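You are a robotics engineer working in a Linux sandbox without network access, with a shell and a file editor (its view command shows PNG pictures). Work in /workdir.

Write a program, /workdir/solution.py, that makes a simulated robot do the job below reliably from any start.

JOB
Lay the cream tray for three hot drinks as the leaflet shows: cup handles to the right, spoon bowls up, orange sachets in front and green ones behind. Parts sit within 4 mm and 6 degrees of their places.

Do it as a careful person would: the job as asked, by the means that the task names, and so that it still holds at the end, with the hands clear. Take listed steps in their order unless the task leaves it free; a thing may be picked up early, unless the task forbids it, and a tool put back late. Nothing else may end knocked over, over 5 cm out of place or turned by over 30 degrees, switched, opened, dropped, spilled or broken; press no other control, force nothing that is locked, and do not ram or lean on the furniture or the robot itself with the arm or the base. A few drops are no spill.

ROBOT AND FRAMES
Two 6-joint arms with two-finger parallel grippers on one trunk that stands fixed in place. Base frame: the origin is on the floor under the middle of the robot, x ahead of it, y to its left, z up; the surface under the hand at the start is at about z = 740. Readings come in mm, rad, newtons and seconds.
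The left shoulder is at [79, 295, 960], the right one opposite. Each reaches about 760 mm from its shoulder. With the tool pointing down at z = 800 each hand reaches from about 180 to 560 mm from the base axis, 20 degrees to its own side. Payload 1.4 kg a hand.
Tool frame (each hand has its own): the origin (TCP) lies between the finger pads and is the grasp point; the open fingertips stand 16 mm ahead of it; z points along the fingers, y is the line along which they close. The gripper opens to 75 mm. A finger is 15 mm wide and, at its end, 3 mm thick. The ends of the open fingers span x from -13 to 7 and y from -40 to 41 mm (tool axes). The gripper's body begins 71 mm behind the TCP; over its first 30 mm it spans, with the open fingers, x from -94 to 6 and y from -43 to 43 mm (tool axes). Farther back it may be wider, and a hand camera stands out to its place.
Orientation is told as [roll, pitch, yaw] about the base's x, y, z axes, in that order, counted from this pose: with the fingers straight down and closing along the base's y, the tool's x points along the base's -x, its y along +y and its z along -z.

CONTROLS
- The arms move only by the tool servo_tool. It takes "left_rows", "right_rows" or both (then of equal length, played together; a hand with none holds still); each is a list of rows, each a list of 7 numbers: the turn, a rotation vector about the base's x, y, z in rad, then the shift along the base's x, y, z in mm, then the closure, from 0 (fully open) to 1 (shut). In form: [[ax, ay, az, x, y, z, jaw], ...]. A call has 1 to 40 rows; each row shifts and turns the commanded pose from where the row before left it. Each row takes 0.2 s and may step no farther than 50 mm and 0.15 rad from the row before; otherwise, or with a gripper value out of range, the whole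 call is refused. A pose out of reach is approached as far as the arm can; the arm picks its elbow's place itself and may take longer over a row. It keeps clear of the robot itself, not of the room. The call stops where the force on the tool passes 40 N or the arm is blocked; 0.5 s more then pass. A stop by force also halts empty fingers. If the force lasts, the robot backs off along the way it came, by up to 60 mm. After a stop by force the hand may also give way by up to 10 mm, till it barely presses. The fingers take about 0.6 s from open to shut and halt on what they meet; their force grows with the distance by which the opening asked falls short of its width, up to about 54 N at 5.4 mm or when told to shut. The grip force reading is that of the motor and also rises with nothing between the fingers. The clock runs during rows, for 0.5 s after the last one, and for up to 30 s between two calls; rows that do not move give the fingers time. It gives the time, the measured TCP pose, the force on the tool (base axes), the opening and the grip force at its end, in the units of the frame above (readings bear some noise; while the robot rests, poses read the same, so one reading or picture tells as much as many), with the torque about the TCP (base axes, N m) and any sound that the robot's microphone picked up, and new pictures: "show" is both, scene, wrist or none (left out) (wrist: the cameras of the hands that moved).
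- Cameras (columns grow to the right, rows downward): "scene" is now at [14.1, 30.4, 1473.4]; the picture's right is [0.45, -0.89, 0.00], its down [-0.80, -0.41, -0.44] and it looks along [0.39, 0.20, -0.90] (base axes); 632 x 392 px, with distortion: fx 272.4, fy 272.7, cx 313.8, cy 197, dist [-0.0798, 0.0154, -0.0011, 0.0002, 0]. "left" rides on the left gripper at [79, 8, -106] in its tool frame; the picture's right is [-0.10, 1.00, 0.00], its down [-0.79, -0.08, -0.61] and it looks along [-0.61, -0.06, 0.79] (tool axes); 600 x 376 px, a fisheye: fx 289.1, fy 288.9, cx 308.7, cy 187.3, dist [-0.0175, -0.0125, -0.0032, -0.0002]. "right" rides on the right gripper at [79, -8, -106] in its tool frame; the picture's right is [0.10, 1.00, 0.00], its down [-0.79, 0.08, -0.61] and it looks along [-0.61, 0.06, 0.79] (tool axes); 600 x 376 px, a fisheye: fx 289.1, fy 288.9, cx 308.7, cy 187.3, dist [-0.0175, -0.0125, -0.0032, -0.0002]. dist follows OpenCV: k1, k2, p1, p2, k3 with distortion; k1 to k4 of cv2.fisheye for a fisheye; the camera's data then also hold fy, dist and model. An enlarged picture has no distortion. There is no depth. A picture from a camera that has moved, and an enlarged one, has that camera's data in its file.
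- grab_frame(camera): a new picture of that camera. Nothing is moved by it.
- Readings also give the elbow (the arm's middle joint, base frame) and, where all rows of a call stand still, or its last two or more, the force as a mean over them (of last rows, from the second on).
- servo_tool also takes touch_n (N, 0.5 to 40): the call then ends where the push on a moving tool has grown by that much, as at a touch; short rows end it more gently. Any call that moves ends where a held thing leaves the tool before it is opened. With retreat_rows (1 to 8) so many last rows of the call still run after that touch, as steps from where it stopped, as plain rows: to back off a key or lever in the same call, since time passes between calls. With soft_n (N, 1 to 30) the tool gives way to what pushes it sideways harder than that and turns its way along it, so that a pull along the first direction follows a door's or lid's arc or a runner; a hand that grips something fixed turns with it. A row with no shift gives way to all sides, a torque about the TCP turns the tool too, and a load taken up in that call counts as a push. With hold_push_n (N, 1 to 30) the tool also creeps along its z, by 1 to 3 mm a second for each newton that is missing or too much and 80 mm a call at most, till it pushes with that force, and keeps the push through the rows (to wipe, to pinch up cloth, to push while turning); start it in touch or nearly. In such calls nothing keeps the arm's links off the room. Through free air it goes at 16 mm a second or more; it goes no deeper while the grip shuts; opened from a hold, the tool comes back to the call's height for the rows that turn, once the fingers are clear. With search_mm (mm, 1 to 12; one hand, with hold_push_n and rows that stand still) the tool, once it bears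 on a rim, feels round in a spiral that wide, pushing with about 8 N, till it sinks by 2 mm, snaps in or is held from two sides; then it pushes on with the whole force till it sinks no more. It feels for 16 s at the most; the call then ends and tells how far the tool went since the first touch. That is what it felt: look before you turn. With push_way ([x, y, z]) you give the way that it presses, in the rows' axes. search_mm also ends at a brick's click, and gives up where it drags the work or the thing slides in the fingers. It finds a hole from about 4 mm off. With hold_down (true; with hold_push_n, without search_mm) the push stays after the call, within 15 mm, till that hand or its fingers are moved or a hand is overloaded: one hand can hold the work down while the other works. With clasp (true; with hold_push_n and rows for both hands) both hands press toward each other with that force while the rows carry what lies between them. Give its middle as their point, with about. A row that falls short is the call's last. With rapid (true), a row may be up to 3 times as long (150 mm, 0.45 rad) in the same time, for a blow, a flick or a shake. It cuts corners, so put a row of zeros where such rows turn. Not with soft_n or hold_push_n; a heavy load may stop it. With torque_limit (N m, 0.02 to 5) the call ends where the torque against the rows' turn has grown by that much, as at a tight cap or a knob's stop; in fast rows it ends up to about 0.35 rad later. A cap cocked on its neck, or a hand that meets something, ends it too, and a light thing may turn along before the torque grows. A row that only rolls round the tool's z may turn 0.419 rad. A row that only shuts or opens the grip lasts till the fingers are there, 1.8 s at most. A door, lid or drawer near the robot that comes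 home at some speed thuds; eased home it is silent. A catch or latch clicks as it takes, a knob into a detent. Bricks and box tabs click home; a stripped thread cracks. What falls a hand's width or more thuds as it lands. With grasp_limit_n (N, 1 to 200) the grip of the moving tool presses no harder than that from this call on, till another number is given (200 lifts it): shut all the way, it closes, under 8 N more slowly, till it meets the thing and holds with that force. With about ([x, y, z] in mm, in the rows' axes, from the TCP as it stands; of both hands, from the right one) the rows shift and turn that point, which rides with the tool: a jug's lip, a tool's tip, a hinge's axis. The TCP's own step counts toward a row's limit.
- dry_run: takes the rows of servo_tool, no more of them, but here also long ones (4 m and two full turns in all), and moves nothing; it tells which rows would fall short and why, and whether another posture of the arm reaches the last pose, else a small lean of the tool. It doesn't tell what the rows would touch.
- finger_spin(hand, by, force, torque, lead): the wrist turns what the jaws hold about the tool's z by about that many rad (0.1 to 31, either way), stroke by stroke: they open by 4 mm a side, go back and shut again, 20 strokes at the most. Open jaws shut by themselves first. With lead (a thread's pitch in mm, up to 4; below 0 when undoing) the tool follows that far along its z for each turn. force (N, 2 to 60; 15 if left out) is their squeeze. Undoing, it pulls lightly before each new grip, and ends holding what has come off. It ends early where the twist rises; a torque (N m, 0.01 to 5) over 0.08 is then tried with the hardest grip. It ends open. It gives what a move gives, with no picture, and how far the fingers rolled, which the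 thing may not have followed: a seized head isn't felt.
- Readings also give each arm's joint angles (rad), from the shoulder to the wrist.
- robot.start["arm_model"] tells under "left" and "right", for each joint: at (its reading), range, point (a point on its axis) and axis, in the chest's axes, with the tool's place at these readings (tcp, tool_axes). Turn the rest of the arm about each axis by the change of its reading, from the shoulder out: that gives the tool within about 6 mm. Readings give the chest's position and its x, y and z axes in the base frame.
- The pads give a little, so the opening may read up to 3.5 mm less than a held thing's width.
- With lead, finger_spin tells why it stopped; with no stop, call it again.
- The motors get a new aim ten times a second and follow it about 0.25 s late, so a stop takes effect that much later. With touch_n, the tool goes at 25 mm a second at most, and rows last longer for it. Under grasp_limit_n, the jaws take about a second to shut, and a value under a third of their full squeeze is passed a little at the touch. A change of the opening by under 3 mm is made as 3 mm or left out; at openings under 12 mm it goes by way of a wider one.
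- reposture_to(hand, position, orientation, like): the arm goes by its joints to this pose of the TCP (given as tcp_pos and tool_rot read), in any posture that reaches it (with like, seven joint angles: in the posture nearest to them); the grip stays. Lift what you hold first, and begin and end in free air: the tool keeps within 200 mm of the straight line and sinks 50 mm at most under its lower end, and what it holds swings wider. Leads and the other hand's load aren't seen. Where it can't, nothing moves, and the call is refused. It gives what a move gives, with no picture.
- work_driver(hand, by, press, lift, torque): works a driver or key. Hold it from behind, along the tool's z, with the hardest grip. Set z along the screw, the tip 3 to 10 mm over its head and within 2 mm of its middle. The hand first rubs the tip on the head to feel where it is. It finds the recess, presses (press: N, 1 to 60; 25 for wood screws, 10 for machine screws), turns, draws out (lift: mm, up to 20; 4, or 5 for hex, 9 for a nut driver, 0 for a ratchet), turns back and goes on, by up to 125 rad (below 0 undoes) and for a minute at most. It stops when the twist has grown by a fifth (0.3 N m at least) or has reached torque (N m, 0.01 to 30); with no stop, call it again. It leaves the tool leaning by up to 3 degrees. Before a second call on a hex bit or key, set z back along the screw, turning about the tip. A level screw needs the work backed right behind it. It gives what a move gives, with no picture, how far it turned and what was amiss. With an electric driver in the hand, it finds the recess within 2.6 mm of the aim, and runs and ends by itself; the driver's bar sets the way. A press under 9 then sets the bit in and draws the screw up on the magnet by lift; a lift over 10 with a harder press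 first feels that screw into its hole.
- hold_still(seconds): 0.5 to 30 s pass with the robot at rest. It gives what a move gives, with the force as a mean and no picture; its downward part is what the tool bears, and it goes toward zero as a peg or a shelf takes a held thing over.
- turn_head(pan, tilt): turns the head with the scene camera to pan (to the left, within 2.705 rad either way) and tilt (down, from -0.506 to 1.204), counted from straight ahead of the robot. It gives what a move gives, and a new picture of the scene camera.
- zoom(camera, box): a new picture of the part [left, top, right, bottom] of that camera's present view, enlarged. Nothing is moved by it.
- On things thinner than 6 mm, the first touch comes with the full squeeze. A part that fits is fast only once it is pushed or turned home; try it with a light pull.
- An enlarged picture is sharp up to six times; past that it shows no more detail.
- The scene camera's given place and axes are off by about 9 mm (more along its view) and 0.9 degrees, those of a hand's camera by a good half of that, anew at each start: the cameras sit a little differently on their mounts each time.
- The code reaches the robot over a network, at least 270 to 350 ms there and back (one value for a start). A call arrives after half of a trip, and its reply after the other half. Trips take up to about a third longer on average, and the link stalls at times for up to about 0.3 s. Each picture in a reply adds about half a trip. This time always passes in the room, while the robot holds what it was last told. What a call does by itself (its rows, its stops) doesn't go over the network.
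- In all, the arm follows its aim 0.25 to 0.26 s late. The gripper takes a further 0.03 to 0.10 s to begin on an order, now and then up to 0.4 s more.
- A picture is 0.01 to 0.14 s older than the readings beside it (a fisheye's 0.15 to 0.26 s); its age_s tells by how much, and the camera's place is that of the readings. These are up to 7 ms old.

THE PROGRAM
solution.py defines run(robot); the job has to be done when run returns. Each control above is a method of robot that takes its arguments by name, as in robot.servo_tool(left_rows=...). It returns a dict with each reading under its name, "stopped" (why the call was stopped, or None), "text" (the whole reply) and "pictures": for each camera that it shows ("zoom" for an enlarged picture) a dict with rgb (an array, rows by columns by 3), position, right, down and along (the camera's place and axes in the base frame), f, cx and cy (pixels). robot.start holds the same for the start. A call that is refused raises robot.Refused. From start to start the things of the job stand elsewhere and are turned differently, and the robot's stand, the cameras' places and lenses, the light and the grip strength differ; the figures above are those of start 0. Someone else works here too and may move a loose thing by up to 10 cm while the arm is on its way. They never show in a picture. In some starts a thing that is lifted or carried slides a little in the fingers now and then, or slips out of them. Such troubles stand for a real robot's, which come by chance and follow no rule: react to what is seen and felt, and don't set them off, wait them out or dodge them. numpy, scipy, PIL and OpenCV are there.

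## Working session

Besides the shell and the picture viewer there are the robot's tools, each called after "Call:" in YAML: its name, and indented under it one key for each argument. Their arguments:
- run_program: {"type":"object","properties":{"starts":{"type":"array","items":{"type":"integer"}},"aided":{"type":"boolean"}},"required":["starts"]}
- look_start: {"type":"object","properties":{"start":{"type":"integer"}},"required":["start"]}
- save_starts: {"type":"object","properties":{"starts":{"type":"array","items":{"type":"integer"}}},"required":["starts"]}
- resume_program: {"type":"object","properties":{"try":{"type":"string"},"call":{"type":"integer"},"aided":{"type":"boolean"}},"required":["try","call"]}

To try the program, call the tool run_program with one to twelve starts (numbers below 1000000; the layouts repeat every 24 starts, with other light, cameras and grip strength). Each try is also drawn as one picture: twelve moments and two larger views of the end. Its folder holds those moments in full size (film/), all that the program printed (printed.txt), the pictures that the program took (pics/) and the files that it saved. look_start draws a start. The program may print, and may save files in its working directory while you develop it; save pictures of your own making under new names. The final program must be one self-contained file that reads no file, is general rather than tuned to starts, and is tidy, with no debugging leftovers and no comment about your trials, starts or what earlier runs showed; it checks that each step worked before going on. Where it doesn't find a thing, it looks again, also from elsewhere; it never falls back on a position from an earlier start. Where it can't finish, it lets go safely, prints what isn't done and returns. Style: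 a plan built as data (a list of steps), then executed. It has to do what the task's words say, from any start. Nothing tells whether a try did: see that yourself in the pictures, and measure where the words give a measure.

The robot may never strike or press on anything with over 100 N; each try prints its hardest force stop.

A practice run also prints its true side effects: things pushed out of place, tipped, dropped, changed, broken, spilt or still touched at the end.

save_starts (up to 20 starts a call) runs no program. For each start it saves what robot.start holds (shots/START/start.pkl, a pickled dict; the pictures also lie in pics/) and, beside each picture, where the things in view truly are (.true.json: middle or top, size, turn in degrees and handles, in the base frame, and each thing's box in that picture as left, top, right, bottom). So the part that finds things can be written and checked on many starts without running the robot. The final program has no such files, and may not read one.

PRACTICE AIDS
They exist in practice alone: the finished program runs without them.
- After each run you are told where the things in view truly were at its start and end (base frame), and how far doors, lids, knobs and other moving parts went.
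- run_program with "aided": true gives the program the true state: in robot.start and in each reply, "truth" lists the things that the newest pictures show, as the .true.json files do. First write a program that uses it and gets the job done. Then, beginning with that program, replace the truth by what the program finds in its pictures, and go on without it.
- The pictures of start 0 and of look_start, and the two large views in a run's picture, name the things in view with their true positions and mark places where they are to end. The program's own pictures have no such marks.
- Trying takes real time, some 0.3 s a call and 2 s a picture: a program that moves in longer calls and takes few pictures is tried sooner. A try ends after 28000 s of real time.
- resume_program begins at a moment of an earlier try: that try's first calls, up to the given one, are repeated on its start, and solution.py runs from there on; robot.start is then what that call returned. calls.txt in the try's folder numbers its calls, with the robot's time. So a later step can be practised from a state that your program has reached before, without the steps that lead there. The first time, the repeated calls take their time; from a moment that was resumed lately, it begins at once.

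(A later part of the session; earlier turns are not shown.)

```bash
cd /workdir; cat src/f_plan.py; cat dev/t4.py dev/t2.py dev/lib.py
```

```text
# ------------------------------------------------------------------ choosing grasps and ways

PARKED = {"left": np.array([-1.7, .25, 1.55, 1.34, 1.57, 0]), "right": np.array([-1.2, .25, 1.55, 1.34, 1.57, 0])}
TRUNK = drum(70, 860, 1600, -20, 0)
HOVER, ROOMY = 24.0, 20.0


@dataclass(eq=False)
class Place:
    """Where a thing is to stand: on what, at which pose in that one's frame, and under how high a rim."""
    support: Thing
    pose: np.ndarray
    rim: float = 0.0
    lift: float = 35.0      # how far above it the thing is clear of all that stands round it
    period: float = 0.0     # the turn after which it is right again; 0 if any turn is

    def poses(self):
        return self.support.pose @ self.pose @ np.array([turn(Z, yaw) for yaw in np.arange(0, 360, self.period or 15.0)])

    def error(self, thing):
        """By how many mm and degrees the thing is off."""
        T = inverse(self.support.pose @ self.pose) @ thing.pose
        twist = abs(wrap(yaw_of(T), self.period)) if self.period else 0.0
        return norm(apply(T, thing.shape.middle) - thing.shape.middle), float(np.hypot(tilt_of(T), twist))


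class Room:
    """The solids and spheres that a moving arm has to keep clear of."""

    def __init__(self, solids, spheres=np.zeros((0, 4)), floor=MAT):
        self.solids, self.spheres, self.floor = solids, spheres, floor

    def clearance(self, spheres):
        """The least gap for each set of spheres (..., n, 4), up to ROOMY mm."""
        flat = spheres.reshape(-1, 4)
        centres, gaps = flat[:, :3], np.minimum(flat[:, 2] - flat[:, 3] - self.floor, ROOMY)
        for solid in self.solids:
            reach = np.abs(solid.frame[:3, :3]) @ solid.half + ROOMY
            near = np.flatnonzero((np.abs(centres - solid.frame[:3, 3]) < reach + flat[:, 3:]).all(1))
            gaps[near] = np.minimum(gaps[near], solid.distance(centres[near]) - flat[near, 3])
        if len(self.spheres):
            gaps = np.minimum(gaps, (cdist(centres, self.spheres[:, :3]) - self.spheres[:, 3]).min(1) - flat[:, 3])
        return gaps.reshape(spheres.shape[:-1]).min(-1)


def padded_hand(arm, width):
    """The hand's spheres, grown by what is doubtful about their places: more, the farther from the fingertips."""
    spheres = hand_spheres(width, arm.side)
    spheres[:, 3] += np.clip(-spheres[:, 2] / 25 - 0.5, 0, 4)
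    return spheres


def padded_arm(arm, tools):
    return arm.chain.spheres(arm.chain.joints(tools))[..., 1:, :] + [0, 0, 0, 6]


def strain(q):
    """The cost of postures: it grows near the joints' limits and is endless beyond them."""
    slack = np.minimum(q - LIMITS[:, 0], LIMITS[:, 1] - q)
    cost = (np.maximum(1 - slack / [.3, .3, .5, .15, .6, .3], 0) ** 2).sum(-1)
    return np.where(slack.min(-1) > 0, 2.5 * cost, np.inf)


def crowding(gap):
    return np.where(gap > 1.5, (np.maximum(9 - gap, 0) / 3.2) ** 2, np.inf)


def raised(tools, height):
    return shift(z=height) @ tools


def backed_off(tools, distance):
    """The tools moved back out of a grasp: upward, as far as that lies in the plane of the fingers."""
    closing = tools[..., :3, 1]
    way = unit(Z - closing * closing[..., 2:])
    way = unit(way - tools[..., :3, 2] * (np.abs(tools[..., 2, 2:3]) < 0.55) * 9)
    return pose(way * distance) @ tools


class Planner:
    def __init__(self, world):
        self.world = world

    def room(self, but, floor=MAT, arm=None):
        return Room([TRUNK, *self.world.solids(but)], *([arm.spheres()] if arm else []), floor=floor)

    def costs(self, arm, thing, tools, lift, floor=MAT):
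        """The cost of taking or leaving the thing with each of these tool poses."""
        shape, flat = thing.shape, tools.reshape(-1, 4, 4)
        _, first, index = np.unique(np.round(flat.reshape(-1, 16) + 0.0013, 2), axis=0, return_index=True, return_inverse=True)
        flat = flat[first]
        poses = np.array([flat, raised(flat, lift), backed_off(flat, shape.depth + HOVER)])
        cost = strain(arm.angles(poses)).max(0) + (np.arccos(np.clip(-flat[:, 2, 2], -1, 1)) / (35 * DEG)) ** 2
        usable = np.flatnonzero(np.isfinite(cost))
        if len(usable):
            room, poses = self.room([thing], floor), poses[:, usable]
            shut, wide = padded_hand(arm, shape.width), padded_hand(arm, shape.gap)
            gaps = [room.clearance(moved_spheres(T, hand)) for T, hand in
                    ((poses[0], wide), (poses[0], shut), (poses[1], shut), (poses[2], wide), (backed_off(poses[0], 15), wide))]
            gaps.append(room.clearance(padded_arm(arm, poses)).min(0))
            cost[usable] += crowding(np.min(gaps, axis=0))
        return cost[index.ravel()].reshape(tools.shape[:-2])

    def taking(self, arm, thing, lift):
        floor = min(MAT, apply(thing.pose, thing.shape.skin)[:, 2].min() + 2 * np.sin(tilt_of(thing.pose) * DEG) * 9)
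        return self.costs(arm, thing, thing.pose @ thing.shape.grasps, lift, floor) + thing.shape.awkwardness

    def leaving(self, arm, thing, place, grasps):
        """Costs by the place's turn and the grasp."""
        return self.costs(arm, thing, place.poses()[:, None] @ grasps, place.lift)

    def direct(self, thing, lift, place):
        """The cost, arm and grasp of the best way to bring the thing to the place in one go."""
        best = np.inf, None, None
        for arm in self.world.arms:
            cost = self.taking(arm, thing, lift)
            usable = np.flatnonzero(np.isfinite(cost))
            if len(usable):
                cost = cost[usable] + self.leaving(arm, thing, place, thing.shape.grasps[usable]).min(0)
                best = min(best, (cost.min(), arm, thing.shape.grasps[usable[cost.argmin()]]), key=lambda b: b[0])
        return best

    def route(self, thing, lift, place, stations):
        """The arm, grasp and place of the next move: straight to the place if that goes well, else to a station."""
        best = *self.direct(thing, lift, place), place
        here = thing.pose
        for station in stations if best[0] > 9 else ():
            cost, arm, grasp = self.direct(thing, lift, station)
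            for T in station.poses()[::1 if station.period else 24] if cost + 4 < best[0] else ():
                thing.pose = T
                onward = self.direct(thing, station.lift, place)[0]
                thing.pose = here
                if cost + onward + 4 < best[0]:
                    best = cost + onward + 4, arm, grasp, station
        note("route", thing.name, round(best[0], 1), best[1] and best[1].name, best[3] is place)
        return best

    def handover(self, thing, lift, place):
        """The cost, giving arm and grasp of the best way to pass the thing from hand to hand."""
        grasps, options = thing.shape.grasps, []
        for giver, taker in (self.world.arms, self.world.arms[::-1]):
            first, second = self.taking(giver, thing, lift), self.leaving(taker, thing, place, grasps).min(0)
            for i in np.argsort(first)[:24]:
                if np.isfinite(first[i]):
                    pairs = first[i] + second + self.meeting(giver, grasps[i], taker, thing, second)
                    options += [(pairs[j], giver, taker, i, j) for j in np.argsort(pairs)[:2] if np.isfinite(pairs[j])]
        best = np.inf, None, None
        for cost, giver, taker, i, j in sorted(options, key=lambda option: option[0])[:10]:
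            if cost < best[0]:
                cost += self.meeting_pose(giver, grasps[i], taker, grasps[j], thing)[0]
                best = min(best, (cost, giver, grasps[i]), key=lambda b: b[0])
        return best

    def meeting(self, giver, grasp, taker, thing, costs):
        """The cost of each of the taker's grasps beside the giver's hand."""
        shape, usable = thing.shape, np.isfinite(costs)
        tools, result = shape.grasps[usable], np.full(len(costs), np.inf)
        if usable.any():
            room = Room([], moved_spheres(grasp, padded_hand(giver, shape.width + 6)), -np.inf)
            hands = moved_spheres(np.array([tools, tools @ shift(z=-25)]), padded_hand(taker, shape.width + 6))
            result[usable] = crowding(0.5 * room.clearance(hands).min(0) - 2)
        return result

    def meeting_pose(self, giver, first, taker, second, thing):
        """The cost and the pose of the thing in the air at which both hands hold it best."""
        turns = np.array([turn(Z, yaw) @ turn(Y, pitch) @ turn(X, roll) @ shift(z=-85)
                          for yaw in range(0, 360, 15) for pitch in (-30, 0, 30) for roll in range(-90, 91, 15)])
        spots = np.array([shift(x, y, z) for x in (330, 390) for y in (-70, 0, 70) for z in (MAT + 190, MAT + 240)])
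        poses = (spots[:, None] @ turns).reshape(-1, 4, 4)
        cost = 1.5 * np.abs(unit(self.world.scene.pose[:3, 3] - poses[:, :3, 3]) * poses[:, :3, 0]).sum(1) * -1 + 1.5
        for arm, grasp in product((giver, taker), (None,)):
            grasp = first if arm is giver else second
            for back in (0, 60):
                usable = np.isfinite(cost)
                cost[usable] += 0.5 * strain(arm.angles(poses[usable] @ grasp @ shift(z=-back)))
        room = self.room([thing])
        for i in np.argsort(cost)[:60]:
            if np.isfinite(cost[i]):
                tools = poses[i] @ first, poses[i] @ second
                arms = [padded_arm(arm, T) for arm, T in zip((giver, taker), tools)]
                hands = [moved_spheres(T, padded_hand(arm, 20)) for arm, T in zip((giver, taker), tools)]
                if (room.clearance(np.vstack(arms + hands)) >= ROOMY
                        and Room([], np.vstack([arms[0], hands[0]])).clearance(arms[1]) >= ROOMY
                        and Room([], hands[1]).clearance(arms[0]) >= ROOMY):
                    return cost[i], poses[i]
        return np.inf, None

    def way(self, arm, goal, margin=ROOMY):
        """Angles through which the arm can swing to these, clear of everything."""
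        other = next(a for a in self.world.arms if a is not arm)
        room = self.room([arm.held], arm=other)
        hand = padded_hand(arm, arm.width)
        if arm.held:
            hand = np.vstack([hand, np.pad(apply(arm.grip, arm.held.shape.skin), ((0, 0), (0, 1)))])
        hand[:, 3] += margin - ROOMY

        def clearance(q):
            tools = arm.tool_at(q)
            gap = np.minimum(room.clearance(moved_spheres(tools, hand)), room.clearance(padded_arm(arm, tools)))
            if arm.held and arm.held.shape.full:
                gap = np.where((tools @ arm.grip)[..., 2, 2] > np.cos(24 * DEG), gap, -np.inf)
            return gap, tools[..., :3, 3]

        nodes = np.array([arm.q, goal, *self.waypoints(arm, arm.q), *self.waypoints(arm, goal)])
        nodes = np.vstack([nodes[:2], nodes[2:][np.isfinite(strain(nodes[2:]))]])
        gaps, _ = clearance(nodes)
        keep = (gaps >= ROOMY) | (np.arange(len(nodes)) < 2)
        nodes, gaps = nodes[keep], gaps[keep]
        lengths = cdist(nodes * [1, 1, 1, .5, .5, .3], nodes * [1, 1, 1, .5, .5, .3]) + 0.25

        def passable(i, j):
            q = nodes[i] + np.linspace(0, 1, int(14 * lengths[i, j]) + 5)[:, None] * (nodes[j] - nodes[i])
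            gap, at = clearance(q)
            ends = [gaps[k] - 2 + 0.12 * np.linalg.norm(at - at[end], axis=1) for k, end in ((i, 0), (j, -1))]
            return (gap >= np.minimum(ROOMY - 2, np.minimum(*ends))).all()

        queue, reached = [(0.0, 0.0, [0])], set()
        while queue:
            _, length, path = heappop(queue)
            if path[-1] in reached or len(path) > 1 and not passable(*path[-2:]):
                continue
            if path[-1] == 1:
                return nodes[path[1:]]
            reached.add(path[-1])
            for j in set(range(len(nodes))) - reached:
                further = length + lengths[path[-1], j]
                heappush(queue, (further + (j != 1) * lengths[j, 1], further, path + [j]))
        raise Trouble(f"no free way for the {arm.name} arm")

    @staticmethod
    def waypoints(arm, q):
        """Postures above, behind and beside this one."""
        tool = arm.tool_at(q)
        out = unit((tool[:3, 3] - [60, 300 * arm.side, 0]) * [1, 1, 0])
        poses = [pose(up * Z - back * out) @ tool for up, back in
                 ((25, 0), (50, 0), (90, 0), (140, 0), (40, 30), (80, 50), (130, 70), (180, 120), (110, -60), (0, 50))]
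        poses += [tool @ shift(z=-back) for back in (40, 90)]
        high = [np.r_[q[0] + swerve, shoulder, elbow, wrist, yaw, q[5]] for swerve in (-0.4, 0, 0.4)
                for shoulder, elbow, wrist, yaw in ((.25, 1.55, 1.34, 1.57), (.45, 1.25, 1.3, 1.57), (.1, 1.6, .9, q[4]))]
        return [*arm.angles(np.array(poses)), *high]

exec(open('/workdir/dev/t2.py').read().split("if __name__")[0])
def steps(W):
    T=W.tray;g=lambda n:get(W,n);out=[];box=g('box')
    S=[t for t in W.things if t.shape is SACHET];slots=slot_places(*TRAY.RACK)
    return S,slots
def desc(thing,G):
    T=thing.pose@G;return f'l{np.degrees(np.arccos(-T[2,2])):.0f}'
if __name__=='__main__':
  for s in map(int,sys.argv[1:]):
    W=world(s);P=Planner(W);T=W.tray;g=lambda n:get(W,n);out=[];t0=time.time();box=g('box')
    def free(pl): return all(norm(t.pose[:3,3]-pl.poses()[0][:3,3])>15 for t in W.things if t.shape.tips)
    def do(t,lift,pl,st=()):
        o=t.name.replace(' ','')[:1]+t.name.split()[-1][:3]+':'
        for k in range(2):
            c,arm,G,p=P.route(t,lift,pl,[x for x in st if free(x)])
            if not np.isfinite(c): o+='FAIL';t.pose=pl.poses()[0];break
            o+=f'{arm.name[0]}{desc(t,G)}/{c:.0f}';cs=P.leaving(arm,t,p,G[None])[:,0];t.pose=p.poses()[cs.argmin()];lift=p.lift
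            if p is pl: break
            o+='>'
        out.append(o)
    S=[t for t in W.things if t.shape is SACHET];slots=[Place(T,shift(x,y,TRAY.FLOOR),33.4,92,360) for x,y in slot_places(*TRAY.RACK)];bs=[Place(box,shift(x,y,4),33.8,92,360) for x,y in slot_places(0,0)]
    for k in (5,3,1,4,2,0) if os.environ.get('O')=='1' else (4,2,0,5,3,1):
        c=('orange','purple','green')[k//2];t=max([t for t in S if c in t.name],key=lambda t:t.pose[1,3]);S.remove(t);do(t,92,slots[k],slots+bs)
    rings=[Place(T,shift(*xy,TRAY.FLOOR),2.1) for xy in TRAY.SAUCER_RINGS.values()]
    h=g('holder');do(h,35,Place(T,shift(*TRAY.HOLDER_RING,TRAY.FLOOR),6.2,35,120),rings)
    for t,tube in zip([t for t in W.things if t.shape is SPOON],HOLDER.TUBES):
        pl=Place(h,tube@shift(z=3),54,82,180);c,arm,G=P.direct(t,57,pl);c2,a2,G2=P.handover(t,57,pl)
        out.append(f'sp:{c:.0f}|{c2:.0f}'+(f'{desc(t,G2)}z{(G2@[0,0,6.5,1])[2]:.0f}' if a2 else 'FAIL'));t.pose=pl.poses()[0]
    for c in ('white','yellow'): do(g(c+' jar'),35,Place(T,shift(*TRAY.JAR_RINGS[c],TRAY.FLOOR),6.1),rings)
    for c in ('white','yellow'): do(g(c+' lid'),35,Place(g(c+' jar'),shift(z=JAR.HEIGHT-LID.SEAT),6.7),rings)
    for c,r in zip(('red','green','blue'),rings): do(g(c+' saucer'),35,r)
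    for c in ('red','green','blue'):
        t=g(c+' cup');st=[Place(Thing('',TRAY,pose=np.eye(4)),upright(*x.pose[:3,3]),0,35,45) for x in W.things if x.shape is CUP]+[Place(x,shift(z=4.7),2.7,35,45) for x in W.things if x.shape is SAUCER and c not in x.name]
        do(t,35,Place(T,shift(*TRAY.SAUCER_RINGS[c],TRAY.FLOOR+4.7)@turn(Z,-90),2.7,40,360),st)
    print(s,round(time.time()-t0),' '.join(out),flush=True)
exec(open('/workdir/dev/lib.py').read())
def world(s):
    F=FakeScene(s);W=World(F,[Arm(F,'left'),Arm(F,'right')]);things,cam=pickle.load(open(f'/workdir/dev/cache/w{s}.pkl','rb'))
    W.scene=View(F.L['scene'],cam);SH={type(x).__name__:x for x in (TRAY,BOX,FULL_BOX,STAND,LEAFLET,SACHET,SPOON,HOLDER,JAR,LID,SAUCER,CUP)}
    for n,sh,c,T in things: t=Thing(n,SH[sh],c);t.put(T);W.things.append(t)
    W.tray=W.things[0];W.balance(W.scene);tr=F.truth[0];W.TT=W.tray.pose@inverse(upright(*tr['centre'][:2],749,tr['yaw']+90));return W
def get(W,n): return [t for t in W.things if n in t.name][0]
def true_pose(W,n,sh):
    x=[x for x in W.robot.truth if n in x['name']][0];return W.TT@upright(*x['centre'],x['yaw']+(90 if sh is HOLDER else 0))@shift(*-sh.middle-(12*X if sh is CUP else 0))
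if __name__=='__main__':
    ims=[]
    W=world(4);t=get(W,'box');v=W.close_up(t);ims.append(draw(W,v,[t],1.4,crop=(t.middle,250)));ims.append(draw(W,v,[x for x in W.things if 'sachet' in x.name],1.4,crop=(t.middle,250)))
    t=get(W,'stand');v=W.close_up(t);ims.append(draw(W,v,[t]+[x for x in W.things if 'spoon' in x.name],1.5,crop=(t.middle+[0,0,30],250)))
    W=world(11);t=get(W,'red saucer');t.pose=true_pose(W,'red saucer',SAUCER);v=W.close_up(t);ims.append(draw(W,v,[t],1.7,crop=(t.middle,250)))
    t=get(W,'holder');t.pose=true_pose(W,'holder',HOLDER);v=W.close_up(t);ims.append(draw(W,v,[t],2,crop=(t.middle,250)))
    W=world(17);t=get(W,'holder');v=W.close_up(t);ims.append(draw(W,v,[t],2,crop=(t.middle,250)))
    grid(ims,3)
import pickle,glob,os,sys,time
os.environ.setdefault('OMP_NUM_THREADS','1');os.environ.setdefault('OPENBLAS_NUM_THREADS','1')
for f in sorted(glob.glob('/workdir/src/*.py')): exec(compile(open(f).read(),f,'exec'))
exec(open('/workdir/dev/fake.py').read())
np.set_printoptions(precision=2,suppress=True,linewidth=170)
def draw(W,view,things,s=1.0,gamma=.7,crop=None):
    im=cv2.resize((255*(view.rgb[...,::-1]/255)**gamma).astype(np.uint8),None,fx=s,fy=s,interpolation=cv2.INTER_CUBIC)
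    for t in things:
        e=W.outline(view,t)
        if len(e)==0: continue
        uv,n=edge_pixels(view,e.moved(t.pose));gap,st=find_edges(view,uv,n,e.kind,1.5)
        for u,g,k in zip(uv,gap,st): cv2.circle(im,tuple(np.round(((u+.5)*s-.5)*16).astype(int)),16,(255,0,255) if abs(g)<1 and k>.02 else (0,255,255),-1,cv2.LINE_AA,4)
    if crop is not None:
        c=(view.pixels(crop[0])*s).astype(int);r=crop[1];im=np.pad(im,((r,r),(r,r),(0,0)));c=np.clip(c,0,[im.shape[1]-2*r,im.shape[0]-2*r]);im=im[c[1]:c[1]+2*r,c[0]:c[0]+2*r]
    return im
def grid(ims,cols,out='/workdir/m.png'):
    H=max(i.shape[0] for i in ims);W=max(i.shape[1] for i in ims)
    M=np.zeros((H*((len(ims)+cols-1)//cols),W*cols,3),np.uint8)
    for k,i in enumerate(ims): M[k//cols*H:k//cols*H+i.shape[0],k%cols*W:k%cols*W+i.shape[1]]=i
    cv2.imwrite(out,M)
```

```bash
cd /workdir; cat src/c_view.py
```

```text
# ------------------------------------------------------------------ pictures and edge fitting

class View:
    """One picture with its lens, the pose of its camera, and the arm that carries the camera, if one does."""

    def __init__(self, picture, camera=None, arm=None):
        self.rgb = np.asarray(picture["rgb"], np.float32)
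        self.height, self.width = self.rgb.shape[:2]
        axes = np.array([picture["right"], picture["down"], picture["along"]], float).T
        self.pose = pose(picture["position"], Rotation.from_matrix(axes).as_matrix()) if camera is None else camera
        self.arm, self.gradients = arm, {}
        self.focal = np.array([picture["f"], picture.get("fy", picture["f"])], float)
        self.centre = np.array([picture["cx"], picture["cy"]], float) - 0.5
        self.fisheye = picture.get("model") == "fisheye"
        self.dist = np.asarray(picture.get("dist", np.zeros(5)), float)

    def project(self, P):
        """Camera coordinates to pixels; what lies out of the lens's field gets far-off pixels."""
        k, xy, z = self.dist, P[..., :2], P[..., 2:]
        if self.fisheye:
            r = np.maximum(np.hypot(xy[..., :1], xy[..., 1:]), 1e-9)
            t = np.minimum(np.arctan2(r, z), 1.5)
            t2 = t * t
            xy = xy / r * t * (1 + t2 * (k[0] + t2 * (k[1] + t2 * (k[2] + t2 * k[3]))))
        else:
            xy = xy / np.maximum(z, 1.0)
        if k.any() and not self.fisheye:
            r2 = np.minimum((xy * xy).sum(-1, keepdims=True), 3.0)
            x, y = xy[..., :1], xy[..., 1:]
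            skew = np.concatenate([2 * k[2] * x * y + k[3] * (r2 + 2 * x * x),
                                   k[2] * (r2 + 2 * y * y) + 2 * k[3] * x * y], -1)
            xy = xy * (1 + r2 * (k[0] + r2 * k[1])) + skew
        return xy * self.focal + self.centre

    def pixels(self, points):
        return self.project(apply(inverse(self.pose), points))

    def rays(self, pixels):
        """Pixels to unit directions in camera coordinates."""
        pixels = np.asarray(pixels, float)
        guess = (pixels - self.centre) / self.focal
        for _ in range(12):
            r = np.maximum(np.linalg.norm(guess, axis=-1, keepdims=True), 1e-9)
            d = (np.concatenate([guess / r * np.sin(r), np.cos(r)], -1) if self.fisheye
                 else np.concatenate([guess, np.ones_like(r)], -1))
            guess = guess + (pixels - self.project(100 * d)) / self.focal
        return unit(d)

    def sample(self, pixels, image=None):
        uv = np.asarray(pixels, np.float32)
        flat = uv.reshape(-1, 2)
        padded = np.pad(flat, ((0, -len(flat) % 256), (0, 0))).reshape(-1, 256, 2)
        out = cv2.remap(self.rgb if image is None else image, padded, None, cv2.INTER_LINEAR,
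                        borderMode=cv2.BORDER_REPLICATE)
        return out.reshape(-1, *out.shape[2:])[:len(flat)].reshape(*uv.shape[:-1], *out.shape[2:])

    def gradient(self, kind, blur):
        """For each pixel the way in which an edge of this kind would face outward; its length tends to 1."""
        if (kind, blur) not in self.gradients:
            image = cv2.GaussianBlur(self.rgb, (0, 0), blur) + 10
            light = image.sum(-1, keepdims=True)
            if kind in (ANY, WHITE):
                planes = np.log(image) / 2
            elif kind in (DARK, BLACK, BRIGHT):
                planes = np.log(light) / (-2 if kind == BRIGHT else 2)
            else:
                planes = -(image @ HUES[kind])[..., None] / light
            g = np.stack(np.gradient(planes, axis=(1, 0)), -1) * 3 * blur
            length = np.linalg.norm(g, axis=-1, keepdims=True)
            strongest = length.argmax(2)[:, :, None]
            self.gradients[kind, blur] = np.take_along_axis(g / (0.05 + length), strongest, 2)[:, :, 0].astype(np.float32)
        return self.gradients[kind, blur]

    def shows(self, pixels, border=3):
        u, v = pixels[..., 0], pixels[..., 1]
        inside = (u >= border) & (u < self.width - border) & (v >= border) & (v < self.height - border)
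        return inside & (np.hypot(u - self.centre[0], v - self.centre[1]) < self.focal[0]) if self.fisheye else inside


# What changes across an edge, from its inner to its outer side: anything, the brightness, or the thing's colour.
ANY, DARK, BRIGHT, WHITE, BLACK, RED, GREEN, BLUE, YELLOW, ORANGE, PURPLE = range(11)
COLOURS = {"white": WHITE, "black": BLACK, "red": RED, "green": GREEN, "blue": BLUE, "yellow": YELLOW,
           "orange": ORANGE, "purple": PURPLE}
HUES = np.array([[0, 0, 0]] * 5 + [[1, -.5, -.5], [-.7, 1, -.3], [-.9, -.1, 1], [.75, .25, -1], [1, -.15, -.85],
                                   [.15, -1, .85]], np.float32)


def colour_share(rgb, kind):
    """The share of these samples, which are scaled so that white is about 1, that show the colour."""
    light = rgb.mean(-1)
    chroma = (rgb - light[..., None]) / (3 * light[..., None] + 0.15)
    strength = np.linalg.norm(chroma, axis=-1)
    if kind == WHITE:
        return np.mean((strength < 0.06) & (light > 0.2), -1)
    if kind == BLACK:
        return np.mean((strength < 0.06) & (light < 0.33), -1)
    return np.mean((strength > 0.05) & (chroma @ unit(HUES[kind]) > 0.85 * strength), -1)


@dataclass
class Edges:
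    """Points on a model's edges, with their tangents, outward directions, kinds and weights."""
    at: np.ndarray
    along: np.ndarray
    out: np.ndarray
    kind: np.ndarray
    weight: np.ndarray

    @staticmethod
    def of(at, along, out, kind, weight=1.0):
        n = len(at)
        return Edges(at, np.broadcast_to(along, (n, 3)), np.broadcast_to(out, (n, 3)),
                     np.broadcast_to(kind, n), np.broadcast_to(weight, n).astype(float))

    @staticmethod
    def join(parts):
        return Edges(*(np.concatenate([getattr(p, name) for p in parts]) for name in Edges.__annotations__))

    def __len__(self):
        return len(self.at)

    def __getitem__(self, chosen):
        return Edges(*(getattr(self, name)[chosen] for name in Edges.__annotations__))

    def thinned(self, count):
        return self[np.unique(np.linspace(0, len(self) - 1, count).astype(int))]

    def moved(self, T):
        R = T[:3, :3].T
        return Edges(apply(T, self.at), self.along @ R, self.out @ R, self.kind, self.weight)


def edge_pixels(view, edges):
    """Pixels and outward unit normals of edges given in the base frame."""
    uv = view.pixels(edges.at)
    tangent = unit(view.pixels(edges.at + 0.3 * edges.along) - uv)
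    normal = tangent[:, ::-1] * [1, -1]
    side = ((view.pixels(edges.at + 0.3 * edges.out) - uv) * normal).sum(1)
    return uv, normal * np.where(side < 0, -1, 1)[:, None]


def edge_strength(inner, outer, kind):
    """How well the colours (edges, samples, 3) on the two sides suit each kind of edge; 0.1 is a plain one."""
    light_in, light_out = inner.sum(-1) + 30, outer.sum(-1) + 30
    hue, kind = HUES[kind][:, None], kind[:, None]
    tint = (inner * hue).sum(-1) / light_in - (outer * hue).sum(-1) / light_out
    rise = (light_out - light_in) / (light_in + light_out)
    change = np.abs(outer - inner).sum(-1) / (light_in + light_out)
    return np.select([(kind == ANY) | (kind == WHITE), (kind == DARK) | (kind == BLACK), kind == BRIGHT],
                     [change, rise, -rise], tint + 0.2 * change)


def find_edges(view, uv, normal, kind, reach):
    """Offset along each normal of the likeliest edge within reach (pixels), and its strength."""
    step = 0.5
    count = int(np.ceil(reach / step)) + 3
    offsets = np.arange(-count, count + 1) * step
    line = uv[:, None] + offsets[:, None] * normal[:, None]
    across = normal[:, None, ::-1] * [1, -1]
    profile = sum(view.sample(line + s * across) for s in (-1.5, -.5, .5, 1.5)) / 4
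    strength = edge_strength(profile[:, :-4], profile[:, 4:], kind)
    slope = np.linalg.norm(profile[:, 4:] - profile[:, :-4], axis=-1)
    offsets = offsets[2:-2]
    peak = (slope[:, 1:-1] >= slope[:, :-2]) & (slope[:, 1:-1] > slope[:, 2:])
    merit = np.sqrt(np.maximum(strength[:, 1:-1], 0)) * peak * np.exp(-0.5 * (offsets[1:-1] / reach) ** 2)
    best = merit.argmax(1) + 1
    rows = np.arange(len(uv))
    a, b, c = slope[rows, best - 1], slope[rows, best], slope[rows, best + 1]
    fine = np.clip(0.5 * (a - c) / np.minimum(a - 2 * b + c, -1e-6), -.5, .5)
    return offsets[best] + fine * step, np.where(merit.max(1) > 0, strength[rows, best], 0)


def edge_merit(view, uv, normal, kind, blur):
    """How well edges would suit the picture at the pixels (edges, trials, 2): a change across and none along."""
    merit = np.zeros(uv.shape[:2])
    for k in np.unique(kind):
        g, n = view.sample(uv[kind == k], view.gradient(k, blur)), normal[kind == k, None]
        across = g[..., 0] * n[..., 0] + g[..., 1] * n[..., 1]
        along = g[..., 0] * n[..., 1] - g[..., 1] * n[..., 0]
        merit[kind == k] = (np.abs(across) if k in (ANY, WHITE) else across) - 0.8 * np.abs(along)
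    return merit


def best_shift(view, edges, reach):
    """The shift in the picture, within reach (pixels), that brings the edges best onto the picture's."""
    if len(edges) < 8:
        return np.zeros(2)
    edges = edges.thinned(200)
    uv, normal = edge_pixels(view, edges)
    axis = np.arange(-reach, reach + 0.1, 1.5)
    shifts = np.stack(np.meshgrid(axis, axis), -1).reshape(-1, 2)
    at = uv[:, None] + shifts
    merit = edges.weight @ (edge_merit(view, at, normal, edges.kind, 1.2) * view.shows(at, 0))
    return shifts[(merit * (1 - 0.15 * (shifts ** 2).sum(1) / reach ** 2)).argmax()]


@dataclass
class Fit:
    x: np.ndarray
    covariance: np.ndarray
    tally: dict

    def seen(self, thing):
        """How many edge points of the thing should be in view."""
        return self.tally[thing][1]

    def support(self, thing):
        """The share of them that the pictures bear out."""
        return self.tally[thing][0] / max(self.seen(thing), 10)


NEAR, WIDE, VERY_WIDE = (4, 2.5, 1.5), (9, 6, 4, 2.5, 1.5), (14, 12, 9, 6, 4, 2.5, 1.5)


def fit_edges(pairs, outline, assume, prior, reaches, start=None):
    """Find the parameters for which the things' outlines lie on the edges in the views.

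    `pairs` are (view, thing); `outline(view, thing)` gives the visible edges in the thing's frame; `assume(x)` sets
    the poses of views and things for parameters x, whose prior has zero mean and this covariance.
    """
    stiffness = np.linalg.inv(prior)
    x = np.zeros(len(prior)) if start is None else np.array(start, float)
    for reach in reaches:
        probes = []
        for step in 0.01 * np.eye(len(x)):
            assume(x + step)
            probes.append([inverse(view.pose) @ thing.pose for view, thing in pairs])
        assume(x)
        rows, gaps, weights, owners = [np.zeros((0, len(x)))], [[]], [[]], [[]]
        for i, (view, thing) in enumerate(pairs):
            edges = outline(view, thing)
            if len(edges):
                uv, normal = edge_pixels(view, edges.moved(thing.pose))
                gap, strength = find_edges(view, uv, normal, edges.kind, reach)
                moved = view.project(apply(np.array([probe[i] for probe in probes]), edges.at))
                rows.append(((moved - uv) * normal).sum(-1).T / 0.01)
                gaps.append(gap)
                weights.append(edges.weight * np.clip((strength - 0.012) / 0.05, 0, 1))
                owners.append(np.full(len(edges), i))
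        J, gap, weight, owner = np.vstack(rows), *map(np.concatenate, (gaps, weights, owners))
        dx = np.zeros(len(x))
        for scale in reach * np.array([1, .7, .5, .35, .35]):
            w = weight / (1 + ((gap - J @ dx) / scale) ** 2) ** 2 / (1.0 + 0.25 * reach) ** 2
            information = J.T @ (J * w[:, None]) + stiffness
            dx = np.linalg.solve(information, J.T @ (w * gap) - stiffness @ x)
        x = x + dx
    assume(x)
    good = (np.abs(gap - J @ dx) < 1.2) & (weight > 0.12)
    tally = {thing: np.zeros(2) for _, thing in pairs}
    for i, (_, thing) in enumerate(pairs):
        tally[thing] += good[owner == i].sum(), (owner == i).sum()
    return Fit(x, np.linalg.inv(information), tally)
```

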